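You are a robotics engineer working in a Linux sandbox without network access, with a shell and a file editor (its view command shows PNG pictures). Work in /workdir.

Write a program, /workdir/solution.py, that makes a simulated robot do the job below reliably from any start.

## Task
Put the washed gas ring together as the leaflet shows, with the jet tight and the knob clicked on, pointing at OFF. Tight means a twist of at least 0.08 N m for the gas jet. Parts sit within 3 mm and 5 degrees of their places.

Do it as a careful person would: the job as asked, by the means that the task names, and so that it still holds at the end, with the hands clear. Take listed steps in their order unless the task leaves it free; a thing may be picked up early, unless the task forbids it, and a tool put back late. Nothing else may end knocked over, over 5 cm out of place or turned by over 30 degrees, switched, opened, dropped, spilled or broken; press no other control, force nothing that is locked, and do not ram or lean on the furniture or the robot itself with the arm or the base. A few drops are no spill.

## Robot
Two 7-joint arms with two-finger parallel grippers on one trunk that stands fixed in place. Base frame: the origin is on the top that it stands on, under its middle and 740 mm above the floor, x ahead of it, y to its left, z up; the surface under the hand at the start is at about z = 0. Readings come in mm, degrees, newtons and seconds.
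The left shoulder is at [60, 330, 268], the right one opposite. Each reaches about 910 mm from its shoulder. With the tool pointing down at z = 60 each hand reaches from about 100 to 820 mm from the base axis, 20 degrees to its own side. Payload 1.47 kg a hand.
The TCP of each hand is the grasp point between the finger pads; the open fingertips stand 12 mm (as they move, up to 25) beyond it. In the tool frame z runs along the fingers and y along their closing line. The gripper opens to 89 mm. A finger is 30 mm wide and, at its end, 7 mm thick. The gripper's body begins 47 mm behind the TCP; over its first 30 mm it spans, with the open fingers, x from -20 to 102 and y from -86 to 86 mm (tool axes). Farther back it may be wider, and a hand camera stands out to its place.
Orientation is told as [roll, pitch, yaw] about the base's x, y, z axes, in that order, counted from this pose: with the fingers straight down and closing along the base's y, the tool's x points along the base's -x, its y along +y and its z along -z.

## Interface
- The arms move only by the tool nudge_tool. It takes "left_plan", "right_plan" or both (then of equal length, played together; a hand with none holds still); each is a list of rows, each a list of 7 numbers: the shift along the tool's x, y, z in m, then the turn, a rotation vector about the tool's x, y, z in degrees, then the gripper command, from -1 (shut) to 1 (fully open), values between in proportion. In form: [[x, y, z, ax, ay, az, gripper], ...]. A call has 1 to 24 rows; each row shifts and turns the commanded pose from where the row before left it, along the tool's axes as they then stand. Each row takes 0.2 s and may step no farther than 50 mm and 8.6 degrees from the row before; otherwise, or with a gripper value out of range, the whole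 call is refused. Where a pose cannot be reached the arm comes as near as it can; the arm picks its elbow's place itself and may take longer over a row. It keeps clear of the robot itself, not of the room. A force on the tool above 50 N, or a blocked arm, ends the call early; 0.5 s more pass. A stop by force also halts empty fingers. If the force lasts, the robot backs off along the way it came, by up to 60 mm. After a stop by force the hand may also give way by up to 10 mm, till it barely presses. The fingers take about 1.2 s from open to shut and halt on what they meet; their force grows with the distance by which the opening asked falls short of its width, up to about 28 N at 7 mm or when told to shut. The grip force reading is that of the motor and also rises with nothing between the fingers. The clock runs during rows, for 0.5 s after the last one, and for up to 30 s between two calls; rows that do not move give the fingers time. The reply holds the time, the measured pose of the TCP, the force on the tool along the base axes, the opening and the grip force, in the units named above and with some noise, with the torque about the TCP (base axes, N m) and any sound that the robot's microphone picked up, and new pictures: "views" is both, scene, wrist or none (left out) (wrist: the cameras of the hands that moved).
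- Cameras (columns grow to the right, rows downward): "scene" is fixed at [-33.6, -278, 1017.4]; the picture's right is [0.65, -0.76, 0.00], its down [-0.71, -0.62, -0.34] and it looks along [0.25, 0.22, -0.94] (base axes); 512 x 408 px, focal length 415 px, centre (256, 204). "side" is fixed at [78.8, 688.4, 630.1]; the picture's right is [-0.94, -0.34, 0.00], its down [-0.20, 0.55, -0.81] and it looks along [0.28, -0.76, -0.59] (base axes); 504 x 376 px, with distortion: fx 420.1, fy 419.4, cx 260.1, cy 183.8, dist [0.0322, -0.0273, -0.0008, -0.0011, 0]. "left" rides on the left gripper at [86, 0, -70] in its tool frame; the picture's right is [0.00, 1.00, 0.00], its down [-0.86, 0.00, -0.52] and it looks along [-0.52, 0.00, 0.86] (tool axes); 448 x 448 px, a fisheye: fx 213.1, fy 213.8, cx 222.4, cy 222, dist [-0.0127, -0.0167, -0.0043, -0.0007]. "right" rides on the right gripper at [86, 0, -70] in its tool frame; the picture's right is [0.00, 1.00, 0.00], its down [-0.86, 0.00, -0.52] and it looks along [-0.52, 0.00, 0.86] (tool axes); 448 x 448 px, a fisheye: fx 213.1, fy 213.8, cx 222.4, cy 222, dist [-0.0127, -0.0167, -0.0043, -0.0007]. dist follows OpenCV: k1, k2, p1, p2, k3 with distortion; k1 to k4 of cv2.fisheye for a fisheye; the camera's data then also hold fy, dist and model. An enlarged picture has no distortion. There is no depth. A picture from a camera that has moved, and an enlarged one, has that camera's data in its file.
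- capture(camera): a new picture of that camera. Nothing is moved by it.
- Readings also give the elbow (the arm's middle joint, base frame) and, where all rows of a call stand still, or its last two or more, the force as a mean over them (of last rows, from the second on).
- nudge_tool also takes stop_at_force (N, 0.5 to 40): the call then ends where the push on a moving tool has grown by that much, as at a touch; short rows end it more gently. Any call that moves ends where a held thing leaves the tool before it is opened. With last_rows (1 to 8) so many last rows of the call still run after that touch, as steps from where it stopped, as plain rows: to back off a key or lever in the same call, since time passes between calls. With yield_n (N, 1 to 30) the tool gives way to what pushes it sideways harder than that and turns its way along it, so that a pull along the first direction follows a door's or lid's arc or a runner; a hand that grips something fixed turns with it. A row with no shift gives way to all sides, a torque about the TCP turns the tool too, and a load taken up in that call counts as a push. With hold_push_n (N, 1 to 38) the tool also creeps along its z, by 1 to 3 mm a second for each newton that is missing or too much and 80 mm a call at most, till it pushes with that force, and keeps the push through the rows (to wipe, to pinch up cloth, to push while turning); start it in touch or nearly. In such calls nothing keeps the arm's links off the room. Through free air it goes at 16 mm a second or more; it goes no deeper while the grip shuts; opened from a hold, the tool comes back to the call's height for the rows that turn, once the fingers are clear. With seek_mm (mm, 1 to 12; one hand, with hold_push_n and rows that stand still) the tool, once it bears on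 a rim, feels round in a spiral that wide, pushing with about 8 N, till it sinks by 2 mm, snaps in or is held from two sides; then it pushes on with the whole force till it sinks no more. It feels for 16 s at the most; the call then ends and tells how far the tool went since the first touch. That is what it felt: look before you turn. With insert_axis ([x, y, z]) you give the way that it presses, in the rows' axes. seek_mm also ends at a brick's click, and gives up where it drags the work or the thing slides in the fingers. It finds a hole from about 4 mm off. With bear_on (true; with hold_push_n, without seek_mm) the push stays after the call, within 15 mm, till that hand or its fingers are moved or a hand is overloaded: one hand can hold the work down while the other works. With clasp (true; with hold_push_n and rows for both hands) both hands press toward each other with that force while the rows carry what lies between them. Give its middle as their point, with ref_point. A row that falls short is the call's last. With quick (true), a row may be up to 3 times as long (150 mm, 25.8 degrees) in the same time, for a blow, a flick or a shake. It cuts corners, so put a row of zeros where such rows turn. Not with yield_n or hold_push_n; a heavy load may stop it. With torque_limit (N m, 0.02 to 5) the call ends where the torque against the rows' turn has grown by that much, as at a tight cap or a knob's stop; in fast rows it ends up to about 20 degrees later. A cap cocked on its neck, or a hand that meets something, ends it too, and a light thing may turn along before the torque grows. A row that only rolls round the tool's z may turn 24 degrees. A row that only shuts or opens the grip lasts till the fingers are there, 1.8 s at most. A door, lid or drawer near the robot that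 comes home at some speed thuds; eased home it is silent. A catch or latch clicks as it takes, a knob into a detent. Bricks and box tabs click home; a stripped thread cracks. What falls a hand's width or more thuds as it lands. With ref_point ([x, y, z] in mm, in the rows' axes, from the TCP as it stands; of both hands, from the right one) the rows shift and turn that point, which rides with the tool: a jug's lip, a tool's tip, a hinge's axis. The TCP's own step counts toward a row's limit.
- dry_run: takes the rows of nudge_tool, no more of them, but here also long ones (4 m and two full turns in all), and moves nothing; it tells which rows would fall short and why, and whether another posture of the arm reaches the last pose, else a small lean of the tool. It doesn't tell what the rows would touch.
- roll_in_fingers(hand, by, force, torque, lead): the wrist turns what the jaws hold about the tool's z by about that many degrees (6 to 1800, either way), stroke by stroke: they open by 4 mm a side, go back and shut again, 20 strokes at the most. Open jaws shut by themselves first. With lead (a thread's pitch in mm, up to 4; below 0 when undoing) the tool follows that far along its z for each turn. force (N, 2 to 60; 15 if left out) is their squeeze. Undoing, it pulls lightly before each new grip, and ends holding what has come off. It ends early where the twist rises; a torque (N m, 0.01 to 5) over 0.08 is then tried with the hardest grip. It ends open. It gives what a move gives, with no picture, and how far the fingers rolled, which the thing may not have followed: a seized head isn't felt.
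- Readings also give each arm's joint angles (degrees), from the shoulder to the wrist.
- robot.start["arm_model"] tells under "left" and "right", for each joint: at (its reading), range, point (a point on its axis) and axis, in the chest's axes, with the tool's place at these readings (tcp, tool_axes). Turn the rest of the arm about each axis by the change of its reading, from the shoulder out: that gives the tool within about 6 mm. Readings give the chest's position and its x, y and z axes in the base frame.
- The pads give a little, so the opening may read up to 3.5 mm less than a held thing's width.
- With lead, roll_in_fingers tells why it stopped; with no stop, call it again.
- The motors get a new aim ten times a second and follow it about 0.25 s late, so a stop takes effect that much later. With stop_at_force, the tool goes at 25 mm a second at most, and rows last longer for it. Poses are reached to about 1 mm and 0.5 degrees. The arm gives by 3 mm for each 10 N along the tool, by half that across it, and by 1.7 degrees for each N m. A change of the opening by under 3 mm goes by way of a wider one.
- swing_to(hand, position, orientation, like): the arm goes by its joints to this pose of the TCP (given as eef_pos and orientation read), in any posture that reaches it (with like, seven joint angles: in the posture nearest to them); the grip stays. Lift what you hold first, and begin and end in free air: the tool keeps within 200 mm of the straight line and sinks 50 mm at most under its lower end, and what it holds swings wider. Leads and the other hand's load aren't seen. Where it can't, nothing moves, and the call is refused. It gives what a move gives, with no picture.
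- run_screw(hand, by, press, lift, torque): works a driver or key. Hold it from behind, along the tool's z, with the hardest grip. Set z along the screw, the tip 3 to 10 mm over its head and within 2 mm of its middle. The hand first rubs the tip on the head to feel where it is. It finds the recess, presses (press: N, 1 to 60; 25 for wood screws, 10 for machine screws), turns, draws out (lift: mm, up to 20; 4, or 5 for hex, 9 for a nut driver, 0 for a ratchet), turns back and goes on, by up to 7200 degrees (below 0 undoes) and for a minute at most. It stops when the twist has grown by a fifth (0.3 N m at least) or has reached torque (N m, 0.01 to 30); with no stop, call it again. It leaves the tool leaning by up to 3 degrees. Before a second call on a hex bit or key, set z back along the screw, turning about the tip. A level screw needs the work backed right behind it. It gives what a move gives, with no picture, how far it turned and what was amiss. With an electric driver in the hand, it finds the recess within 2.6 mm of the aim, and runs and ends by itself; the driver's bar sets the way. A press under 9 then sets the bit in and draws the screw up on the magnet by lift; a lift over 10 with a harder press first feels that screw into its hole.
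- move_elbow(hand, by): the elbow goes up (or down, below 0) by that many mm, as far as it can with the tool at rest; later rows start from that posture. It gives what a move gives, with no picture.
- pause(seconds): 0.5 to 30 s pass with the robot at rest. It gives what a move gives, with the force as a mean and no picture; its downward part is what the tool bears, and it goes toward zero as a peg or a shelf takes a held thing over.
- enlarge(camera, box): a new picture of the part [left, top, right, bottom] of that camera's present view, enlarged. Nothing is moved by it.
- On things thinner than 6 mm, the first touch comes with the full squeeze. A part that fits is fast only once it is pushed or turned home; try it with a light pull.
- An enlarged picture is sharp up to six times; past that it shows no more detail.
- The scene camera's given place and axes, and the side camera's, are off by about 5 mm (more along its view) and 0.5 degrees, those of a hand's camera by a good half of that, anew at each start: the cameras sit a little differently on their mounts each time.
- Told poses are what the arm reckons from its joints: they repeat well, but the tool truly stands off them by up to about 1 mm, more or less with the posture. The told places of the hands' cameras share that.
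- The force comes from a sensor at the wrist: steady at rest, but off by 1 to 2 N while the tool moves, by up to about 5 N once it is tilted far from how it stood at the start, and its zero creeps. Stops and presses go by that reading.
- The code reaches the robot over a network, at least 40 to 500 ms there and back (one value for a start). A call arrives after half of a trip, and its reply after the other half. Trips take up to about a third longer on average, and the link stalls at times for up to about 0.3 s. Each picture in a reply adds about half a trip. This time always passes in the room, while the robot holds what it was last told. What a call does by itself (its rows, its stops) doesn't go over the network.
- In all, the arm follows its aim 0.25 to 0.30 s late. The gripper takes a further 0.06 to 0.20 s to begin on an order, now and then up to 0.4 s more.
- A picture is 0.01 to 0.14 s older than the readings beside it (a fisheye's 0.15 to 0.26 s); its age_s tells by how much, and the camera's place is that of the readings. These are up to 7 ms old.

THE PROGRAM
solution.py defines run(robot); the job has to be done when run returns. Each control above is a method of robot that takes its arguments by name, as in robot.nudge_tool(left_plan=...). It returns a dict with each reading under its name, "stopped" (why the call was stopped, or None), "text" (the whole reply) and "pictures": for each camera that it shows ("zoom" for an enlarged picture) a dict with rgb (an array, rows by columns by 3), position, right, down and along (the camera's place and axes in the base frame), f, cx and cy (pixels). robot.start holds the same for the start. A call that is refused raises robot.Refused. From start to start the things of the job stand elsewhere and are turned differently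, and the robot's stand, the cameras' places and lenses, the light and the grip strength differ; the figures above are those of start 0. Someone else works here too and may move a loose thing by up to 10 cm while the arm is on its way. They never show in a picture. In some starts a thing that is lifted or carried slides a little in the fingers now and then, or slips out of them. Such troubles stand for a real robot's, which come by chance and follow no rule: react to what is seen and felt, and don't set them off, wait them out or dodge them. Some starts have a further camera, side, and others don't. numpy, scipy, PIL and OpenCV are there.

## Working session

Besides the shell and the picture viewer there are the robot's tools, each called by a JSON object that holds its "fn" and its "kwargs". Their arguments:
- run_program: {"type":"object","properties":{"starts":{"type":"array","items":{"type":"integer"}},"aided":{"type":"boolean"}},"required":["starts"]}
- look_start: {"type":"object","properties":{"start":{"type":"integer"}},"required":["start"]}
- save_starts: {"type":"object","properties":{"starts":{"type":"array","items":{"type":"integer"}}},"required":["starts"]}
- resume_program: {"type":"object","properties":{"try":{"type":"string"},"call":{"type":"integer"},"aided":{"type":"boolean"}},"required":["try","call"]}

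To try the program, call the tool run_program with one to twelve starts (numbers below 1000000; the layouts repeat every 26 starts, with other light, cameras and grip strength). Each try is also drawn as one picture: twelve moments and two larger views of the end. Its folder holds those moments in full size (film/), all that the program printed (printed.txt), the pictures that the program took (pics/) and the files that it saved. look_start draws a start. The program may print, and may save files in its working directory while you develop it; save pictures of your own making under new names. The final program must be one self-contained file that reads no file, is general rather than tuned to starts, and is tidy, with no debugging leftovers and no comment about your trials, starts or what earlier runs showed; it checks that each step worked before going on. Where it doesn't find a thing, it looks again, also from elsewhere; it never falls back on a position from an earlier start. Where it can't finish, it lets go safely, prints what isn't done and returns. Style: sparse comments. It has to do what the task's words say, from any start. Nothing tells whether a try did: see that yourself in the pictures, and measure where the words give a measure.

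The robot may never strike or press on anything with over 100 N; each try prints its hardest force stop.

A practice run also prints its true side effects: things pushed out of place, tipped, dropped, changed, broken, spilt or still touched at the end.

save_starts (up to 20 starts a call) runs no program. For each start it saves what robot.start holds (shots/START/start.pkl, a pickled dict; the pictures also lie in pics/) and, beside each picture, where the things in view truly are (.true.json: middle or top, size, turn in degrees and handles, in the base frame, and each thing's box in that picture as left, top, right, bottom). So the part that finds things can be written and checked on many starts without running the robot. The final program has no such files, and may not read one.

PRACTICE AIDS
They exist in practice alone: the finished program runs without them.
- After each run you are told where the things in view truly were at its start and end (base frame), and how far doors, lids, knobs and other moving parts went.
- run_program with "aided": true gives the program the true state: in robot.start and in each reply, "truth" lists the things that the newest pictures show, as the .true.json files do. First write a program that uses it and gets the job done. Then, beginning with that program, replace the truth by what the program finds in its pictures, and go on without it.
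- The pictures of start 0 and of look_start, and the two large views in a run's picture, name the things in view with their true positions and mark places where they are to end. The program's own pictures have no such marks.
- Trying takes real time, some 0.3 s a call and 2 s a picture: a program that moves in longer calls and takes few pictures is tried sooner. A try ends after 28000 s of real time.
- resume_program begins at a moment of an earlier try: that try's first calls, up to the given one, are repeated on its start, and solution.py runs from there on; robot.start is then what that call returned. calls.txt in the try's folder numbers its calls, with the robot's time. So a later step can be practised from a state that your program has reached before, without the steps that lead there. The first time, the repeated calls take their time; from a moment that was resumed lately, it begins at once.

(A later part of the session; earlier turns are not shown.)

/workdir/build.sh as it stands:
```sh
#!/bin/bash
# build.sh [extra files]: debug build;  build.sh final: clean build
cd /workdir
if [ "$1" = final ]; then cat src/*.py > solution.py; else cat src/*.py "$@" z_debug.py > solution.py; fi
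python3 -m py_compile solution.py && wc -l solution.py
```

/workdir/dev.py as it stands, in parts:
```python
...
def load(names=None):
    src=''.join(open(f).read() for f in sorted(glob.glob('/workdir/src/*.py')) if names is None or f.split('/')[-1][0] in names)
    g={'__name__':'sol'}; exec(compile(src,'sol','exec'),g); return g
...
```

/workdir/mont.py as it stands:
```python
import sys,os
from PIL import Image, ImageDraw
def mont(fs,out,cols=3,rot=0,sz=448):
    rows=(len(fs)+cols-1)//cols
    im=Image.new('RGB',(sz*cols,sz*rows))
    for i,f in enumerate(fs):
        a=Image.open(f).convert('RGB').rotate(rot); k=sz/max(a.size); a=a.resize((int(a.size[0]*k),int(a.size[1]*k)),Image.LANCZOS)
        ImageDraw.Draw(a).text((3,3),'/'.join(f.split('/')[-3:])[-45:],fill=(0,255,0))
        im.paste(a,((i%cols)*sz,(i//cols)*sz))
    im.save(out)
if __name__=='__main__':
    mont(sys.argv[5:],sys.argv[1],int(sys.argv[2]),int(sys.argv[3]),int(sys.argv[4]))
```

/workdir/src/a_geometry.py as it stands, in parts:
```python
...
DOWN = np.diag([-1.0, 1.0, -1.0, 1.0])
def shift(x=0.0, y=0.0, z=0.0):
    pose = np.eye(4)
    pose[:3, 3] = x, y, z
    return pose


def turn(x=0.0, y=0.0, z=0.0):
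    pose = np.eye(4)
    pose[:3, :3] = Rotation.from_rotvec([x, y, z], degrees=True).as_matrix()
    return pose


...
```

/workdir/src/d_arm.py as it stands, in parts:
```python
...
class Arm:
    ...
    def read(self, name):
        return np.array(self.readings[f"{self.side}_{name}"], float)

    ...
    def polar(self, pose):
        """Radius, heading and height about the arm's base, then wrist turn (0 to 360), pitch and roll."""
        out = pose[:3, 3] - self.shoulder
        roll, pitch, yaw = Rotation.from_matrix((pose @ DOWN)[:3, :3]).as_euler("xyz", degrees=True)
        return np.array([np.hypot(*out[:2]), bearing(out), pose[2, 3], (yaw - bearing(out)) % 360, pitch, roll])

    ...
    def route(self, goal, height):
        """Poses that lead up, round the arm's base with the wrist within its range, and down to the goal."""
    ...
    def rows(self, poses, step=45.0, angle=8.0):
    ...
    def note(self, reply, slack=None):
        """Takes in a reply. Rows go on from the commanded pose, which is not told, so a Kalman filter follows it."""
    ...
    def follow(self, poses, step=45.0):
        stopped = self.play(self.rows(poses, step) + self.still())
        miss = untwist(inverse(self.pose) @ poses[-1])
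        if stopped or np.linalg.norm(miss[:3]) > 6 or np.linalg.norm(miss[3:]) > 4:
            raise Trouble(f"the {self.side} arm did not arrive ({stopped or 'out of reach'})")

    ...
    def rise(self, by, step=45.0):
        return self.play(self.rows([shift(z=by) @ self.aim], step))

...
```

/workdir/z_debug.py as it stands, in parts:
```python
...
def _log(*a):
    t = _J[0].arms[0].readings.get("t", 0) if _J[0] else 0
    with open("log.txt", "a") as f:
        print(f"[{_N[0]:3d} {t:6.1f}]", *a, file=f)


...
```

```bash
cd /workdir; for d in runs/010_*  runs/018* runs/019*; do echo $d $(ls -l --time-style=+%H:%M:%S $d | awk 'NR>1{print $6}' | sort | sed -n '1p;$p' | tr '\n' ' ') $(wc -l < $d/calls.txt); done; awk '{print $4}' runs/019_start42/calls.txt | sort | uniq -c; free -g | head -2; python3 - <<'E'
import pickle,numpy as np
d=pickle.load(open('/workdir/shots/16/start.pkl','rb'))
print(d.keys()); m=d['arm_model']['right']
for k,v in m.items(): print(k,np.round(np.array(v,float),2).tolist() if not isinstance(v,str) else v)
E
```

```text
runs/010_start0 00:00:00 17:43:59 24
runs/010_start12 00:00:00 17:44:01 24
runs/010_start19 00:00:00 17:44:10 24
runs/010_start25 00:00:00 17:44:13 22
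runs/010_start3 00:00:00 17:43:58 24
runs/010_start6 00:00:00 17:43:55 22
runs/018_start42 00:00:00 18:41:15 167
runs/019_start42 00:00:00 18:52:56 414
      5 capture
     40 dry_run
    142 enlarge
    225 nudge_tool
      2 roll_in_fingers
               total        used        free      shared  buff/cache   available
Mem:               3           0           3           0           0           3
dict_keys(['stopped', 'text', 't', 'left_eef_pos', 'left_orientation', 'left_contact_force', 'left_wrist_torque', 'left_grip_width', 'left_grasp_force', 'left_joint angles', 'left_elbow', 'right_eef_pos', 'right_orientation', 'right_contact_force', 'right_wrist_torque', 'right_grip_width', 'right_grasp_force', 'right_joint angles', 'right_elbow', 'chest position', 'chest axes', 'pictures', 'arm_model'])
at [-60.57, -33.61, 37.3, 120.75, 19.64, 87.26, 150.82]
range [[-175.0, 175.0], [-116.0, 118.0], [-175.0, 175.0], [-3.0, 181.0], [-175.0, 175.0], [-95.0, 178.0], [-175.0, 175.0]]
point [[60.0, -330.0, 0.0], [60.0, -330.0, 0.0], [-19.7, -188.7, 244.0], [25.1, -203.4, 267.2], [339.6, -349.0, 323.8], [339.6, -349.0, 323.8], [406.0, -386.0, 226.9]]
axis [[0.0, 0.0, 1.0], [0.87, 0.49, 0.0], [-0.27, 0.48, 0.83], [0.44, 0.83, -0.34], [0.87, -0.49, -0.05], [0.49, 0.87, 0.0], [0.0, 0.0, -1.0]]
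slides [0.0, 0.0, 0.0, 0.0, 0.0, 0.0, 0.0]
tcp [406.1, -386.0, 77.1]
tool_axes [[-1.0, -0.0, -0.0], [-0.0, 1.0, 0.0], [0.0, 0.0, -1.0]]
```

```bash
cd /workdir; grep dry_run runs/019_start42/log.txt | cut -c1-330 | head -8; cat > x.py <<'E'
RESUME="/workdir/runs/018_start42/state06_161.pkl"
def EXPERIMENT(job):
    arm=job.arm
    def st(): _log("J",arm.read("joint angles"),"E",arm.read("elbow"),"polar",arm.polar(arm.pose))
    st()
    arm.rise(60); st()
    r=job.robot.move_elbow(hand=arm.side,by=300); arm.note(r); st()
    r=job.robot.move_elbow(hand=arm.side,by=300); arm.note(r); st()
    for g in [shift(9.6,-185.7,250)@turn(z=60)@DOWN, shift(400,-175,250)@DOWN, shift(103,8,150)@DOWN@turn(z=-90), shift(103,8,40)@DOWN@turn(z=-90),shift(85,5,40)@DOWN@turn(z=-90),shift(400,-175,250)@DOWN]:
        w=arm.route(g,200)
        rep=job.robot.dry_run(right_plan=arm.rows(w,1e4,1e4)[:24]); _log("DRY",rep["text"][:600], [k for k in rep if k not in ("text",)][:8])
        if "short" not in rep["text"]:
            try: arm.follow(w)
            except Trouble as e: _log(e)
        st()
E
./build.sh x.py
```

```text
[175  361.9]    dry_run left left hand would fall short: row 4, 5, 6 (row 4: the arm would meet the other arm; short by 55.0 mm and 23.0 degrees; no clear posture reaches the last pose from here)
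[176  361.9]    dry_run left left hand would fall short: row 4, 5, 6 (row 4: the arm would meet the other arm; short by 6.0 mm and 2.0 degrees; no clear posture reaches the last pose from here; it does with the tool turned by [-26.0, 15.0, 0.0] degrees about 
1237 solution.py
```

{"fn": "resume_program", "kwargs": {"try": "runs/018_start42", "call": 161}}

```text
start 42: the program ran to its end; ended at 364 s after 16 calls; force stops 0; side effects: none; picture: runs/020_start42/film.png
truly, at the start (base frame, mm): spill dish middle [444.0, 38.0, 10.0], turned -93.0 degrees; mixing tube middle [156.0, -160.0, 15.0], turned 25.0 degrees; burner head middle [446.0, -359.0, 12.0], turned -86.0 degrees; flame ring middle [283.0, 7.0, 6.0], turned 8.0 degrees; ring cover middle [306.0, -368.0, 7.0], turned -86.0 degrees; inner crown middle [62.0, -177.0, 8.0], turned 58.0 degrees; flame cap middle [152.0, -250.0, 8.0], turned 170.0 degrees; pot support middle [295.0, -479.0, 47.0], turned -93.0 degrees; pot support middle [341.0, -481.0, 47.0], turned -93.0 degrees; pot support middle [387.0, -483.0, 47.0], turned -93.0 degrees; pot support middle [433.0, -485.0, 47.0], turned -93.0 degrees; gas jet middle [94.0, -96.0, 10.0], turned -126.0 degrees; gas knob middle [175.0, 41.0, 13.0], turned -164.0 degrees; blue draining holder middle [364.0, -486.0, 16.0], turned -93.0 degrees; gas ring body middle [402.0, -175.0, 38.0], turned -90.0 degrees; leaflet middle [634.0, -175.0, 133.0], turned -90.0 degrees
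truly, at the end (base frame, mm): spill dish middle [412.0, -174.0, 68.0], turned -109.0 degrees; mixing tube middle [412.0, -175.0, 79.0], turned -48.0 degrees; burner head middle [412.0, -175.0, 86.0], turned -102.0 degrees; flame ring middle [412.0, -175.0, 93.0], turned 158.0 degrees; ring cover middle [411.0, -175.0, 101.0], turned 4.0 degrees; inner crown middle [62.0, -177.0, 8.0], turned 58.0 degrees; flame cap middle [152.0, -250.0, 8.0], turned 170.0 degrees; pot support middle [295.0, -479.0, 47.0], turned -93.0 degrees; pot support middle [341.0, -481.0, 47.0], turned -93.0 degrees; pot support middle [387.0, -483.0, 47.0], turned -93.0 degrees; pot support middle [433.0, -485.0, 47.0], turned -93.0 degrees; gas jet middle [412.0, -175.0, 74.0], turned -171.0 degrees; gas knob middle [175.0, 41.0, 13.0], turned -164.0 degrees; gas ring body middle [402.0, -175.0, 38.0], turned -90.0 degrees; leaflet middle [634.0, -175.0, 133.0], turned -90.0 degrees; blue draining holder middle [364.0, -486.0, 16.0], turned -93.0 degrees
```

```bash
cd /workdir; grep -v "aim:" runs/020*/log.txt | sed 's/  */ /g' | cut -c1-620
```

```text
[161 329.4] J [124.4 -70.2 -74. 129.1 -64.7 89.1 -88.7] E [ 253.8 -525.1 381. ] polar [412.3 28.31 163.2 316.49 -0. 0.1 ]
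[162 329.4] nudge_tool r 2 [ 423. -133.5 223.6] [ 0.2 0. -15.2] F [-0.1 0. 0.2] T [ 0.01 -0.03 -0.01] w 30.0 | 
[162 330.5] J [125.4 -67.9 -66.8 123.5 -58.8 95.3 -89.7] E [ 252. -517. 396.9] polar [412.73 28.45 223.6 316.35 0. 0.2 ]
[163 330.5] move_elbow r 0 {'hand': 'right', 'by': 300} [ 423.4 -134.5 223.1] [ 0.3 0.3 -15. ] F [ 0.7 0.2 -0.3] T [-0.02 0.11 0. ] w 30.0 | right hand out of reach, approached as far as the arm can: row 1
[163 332.4] J [ 74.6 -14.6 -43.5 128.7 -10.8 62.4 -127.9] E [ 84.9 -374.9 560.8] polar [412.61 28.3 223.1 316.7 0.3 0.3 ]
[164 332.4] move_elbow r 0 {'hand': 'right', 'by': 300} [ 423.3 -134.5 223.2] [ 0.3 0.3 -15. ] F [ 0.4 0.1 -0.3] T [-0.01 0.06 0. ] w 30.0 | right hand out of reach, approached as far as the arm can: row 1
[164 333.4] J [ 74.7 -14.7 -43.6 128.8 -10.8 62.4 -127.9] E [ 84.9 -376.1 561. ] polar [412.52 28.3 223.2 316.7 0.3 0.3 ]
[165 333.4] DRY every row is in reach ['stopped', 'every row is in reach', 'pictures']
[166 333.4] nudge_tool r 19 [ 9.9 -185.3 249.7] [ 0.1 -0.1 60. ] F [0.6 0.1 0. ] T [-0.01 0.09 0. ] w 30.0 | 
[166 337.9] J [ 109.4 -72.3 -0.1 160.4 -0.2 91.8 -130.6] E [ 148. -578.2 407. ] polar [153.25 109.12 249.7 310.88 -0.1 0.1 ]
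[167 337.9] DRY every row is in reach ['stopped', 'every row is in reach', 'pictures']
[168 337.9] nudge_tool r 19 [ 399.8 -176. 249.5] [ 0.2 0.1 -0.1] F [ 0.2 -0.3 -0.1] T [ 0.05 0.02 -0.01] w 30.0 | 
[168 342.4] J [ 75.2 -28.1 -43.8 132.2 -20.1 70. -137.9] E [ 68. -439.9 543.9] polar [373.02 24.4 249.5 335.5 0.1 0.2 ]
[169 342.4] DRY every row is in reach ['stopped', 'every row is in reach', 'pictures']
[170 342.4] nudge_tool r 24 [236.6 -24.8 218.8] [ 0.1 0.1 -165.4] F [0.3 0. 0.2] T [ 0.01 0.04 -0.02] w 30.0 | 
[171 348.0] nudge_tool r 18 [103.4 8.6 150.1] [ 0. -0.1 89.9] F [0.7 0.1 0.2] T [ 0. 0.09 -0.01] w 30.0 | 
[171 352.2] J [ 48.1 -22.5 34.2 149.2 16.1 50.8 160. ] E [ -10.1 -364. 554.9] polar [341.46 82.71 150.1 7.19 -0.1 0. ]
[172 352.2] DRY every row is in reach ['stopped', 'every row is in reach', 'pictures']
[173 352.2] nudge_tool r 4 [103. 8.6 40.1] [ 0.1 -0.1 89.9] F [ 0.1 -0.2 0.4] T [0.04 0.02 0. ] w 30.0 | 
[173 353.7] J [ 40.8 -1.5 42.3 155.4 2.5 25.6 171. ] E [ 59.9 -283. 561.7] polar [341.41 82.78 40.1 7.12 -0.1 0.1 ]
[174 353.7] dry_run right right hand would fall short: row 1 (row 1: the arm would meet the robot's body; short by 14.0 mm and 0.0 degrees; no clear posture reaches the last pose from here; it does with the tool turned by [-11.0, 11.0, 0.0] degrees about t
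[174 353.7] DRY right hand would fall short: row 1 (row 1: the arm would meet the robot's body; short by 14.0 mm and 0.0 degrees; no clear posture reaches the last pose from here; it does with the tool turned by [-11.0, 11.0, 0.0] degrees about the base axes) ['stopped', 'right hand would fall short', 'pictures']
[174 353.7] J [ 40.8 -1.5 42.3 155.4 2.5 25.6 171. ] E [ 59.9 -283. 561.7] polar [341.41 82.78 40.1 7.12 -0.1 0.1 ]
[175 353.7] DRY every row is in reach ['stopped', 'every row is in reach', 'pictures']
[176 353.7] nudge_tool r 24 [280.4 -48.4 226.7] [ -0.2 0. -127.5] F [0.8 0.3 0. ] T [-0.04 0.11 0. ] w 30.0 | 
[177 359.4] nudge_tool r 20 [ 400.1 -175.3 249.5] [ 0.1 0.3 -0.3] F [0.6 0.2 0.1] T [-0.03 0.08 0. ] w 30.0 | 
[177 364.0] J [ 73.9 -27.2 -42.8 132. -19. 69.9 -138.5] E [ 67.1 -436. 546.1] polar [373.58 24.48 249.5 335.22 0.3 0.1 ]
```

```bash
cd /workdir; ls runs/019_start42/pics | grep -v json | tr '\n' ' ' | head -c 1200; grep -n "spot draining" runs/019_start42/log.txt runs/018_start42/log.txt | cut -c1-250
```

```text
186_zoom.png 192_zoom.png 194_zoom.png 196_zoom.png 199_zoom.png 201_zoom.png 206_zoom.png 213_zoom.png 215_zoom.png 221_zoom.png 224_zoom.png 231_zoom.png 233_zoom.png 239_zoom.png 242_zoom.png 244_zoom.png 245_zoom.png 250_zoom.png 254_zoom.png 257_zoom.png 259_zoom.png 264_zoom.png 267_zoom.png 275_zoom.png 277_zoom.png 282_zoom.png 285_zoom.png 287_zoom.png 288_zoom.png 294_zoom.png 297_zoom.png 300_zoom.png 302_zoom.png 307_zoom.png 310_zoom.png 313_zoom.png 314_zoom.png 320_zoom.png 323_zoom.png 325_zoom.png 330_zoom.png 334_zoom.png 336_zoom.png 337_zoom.png 343_zoom.png 346_zoom.png 348_zoom.png 353_zoom.png 358_zoom.png 360_zoom.png 361_zoom.png 366_zoom.png 370_zoom.png 372_zoom.png 378_zoom.png 381_zoom.png 383_zoom.png 384_zoom.png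 390_zoom.png 394_zoom.png 396_zoom.png 402_zoom.png 405_zoom.png 407_zoom.png 408_zoom.png 418_zoom.png 422_scene.png 423_zoom.png 424_zoom.png 425_zoom.png 426_zoom.png 427_zoom.png 428_zoom.png 432_zoom.png 435_scene.png 436_zoom.png 437_zoom.png 438_zoom.png 439_zoom.png 440_zoom.png 441_zoom.png 444_zoom.png 447_scene.png 448_zoom.png 449_zoom.png 450_zoom.png 451_zoom.png 452_zoom.png 453_zoom.png runs/019_start42/log.txt:230:[264  496.7]    spot draining holder [(0.53, [364.0, -485.0, -0.0, -3.0]), (0.33, [363.0, -489.0, -0.0, 177.0])]
runs/018_start42/log.txt:14:[ 11   11.7]    spot draining holder [(0.52, [352.0, -470.0, -0.0, -3.0])]
runs/018_start42/log.txt:15:[ 11   11.7]    spot draining holder [(0.52, [352.0, -470.0, -0.0, -3.0]), (0.32, [398.0, -472.0, -0.0, -3.0])]
```

```bash
cd /workdir; P=runs/019_start42/pics; python3 mont.py m.png 2 0 700 $P/294_zoom.png $P/423_zoom.png; cat $P/294_zoom.json | head -c 600
```

```text
{"position": [488.0, -131.4, 237.6], "right": [0.5059, -0.8625, -0.0071], "down": [-0.7353, -0.4356, 0.5192], "along": [-0.4509, -0.2574, -0.8547], "f": 897.6, "cx": 239.3, "cy": 190.0, "age_s": 0.213}
```

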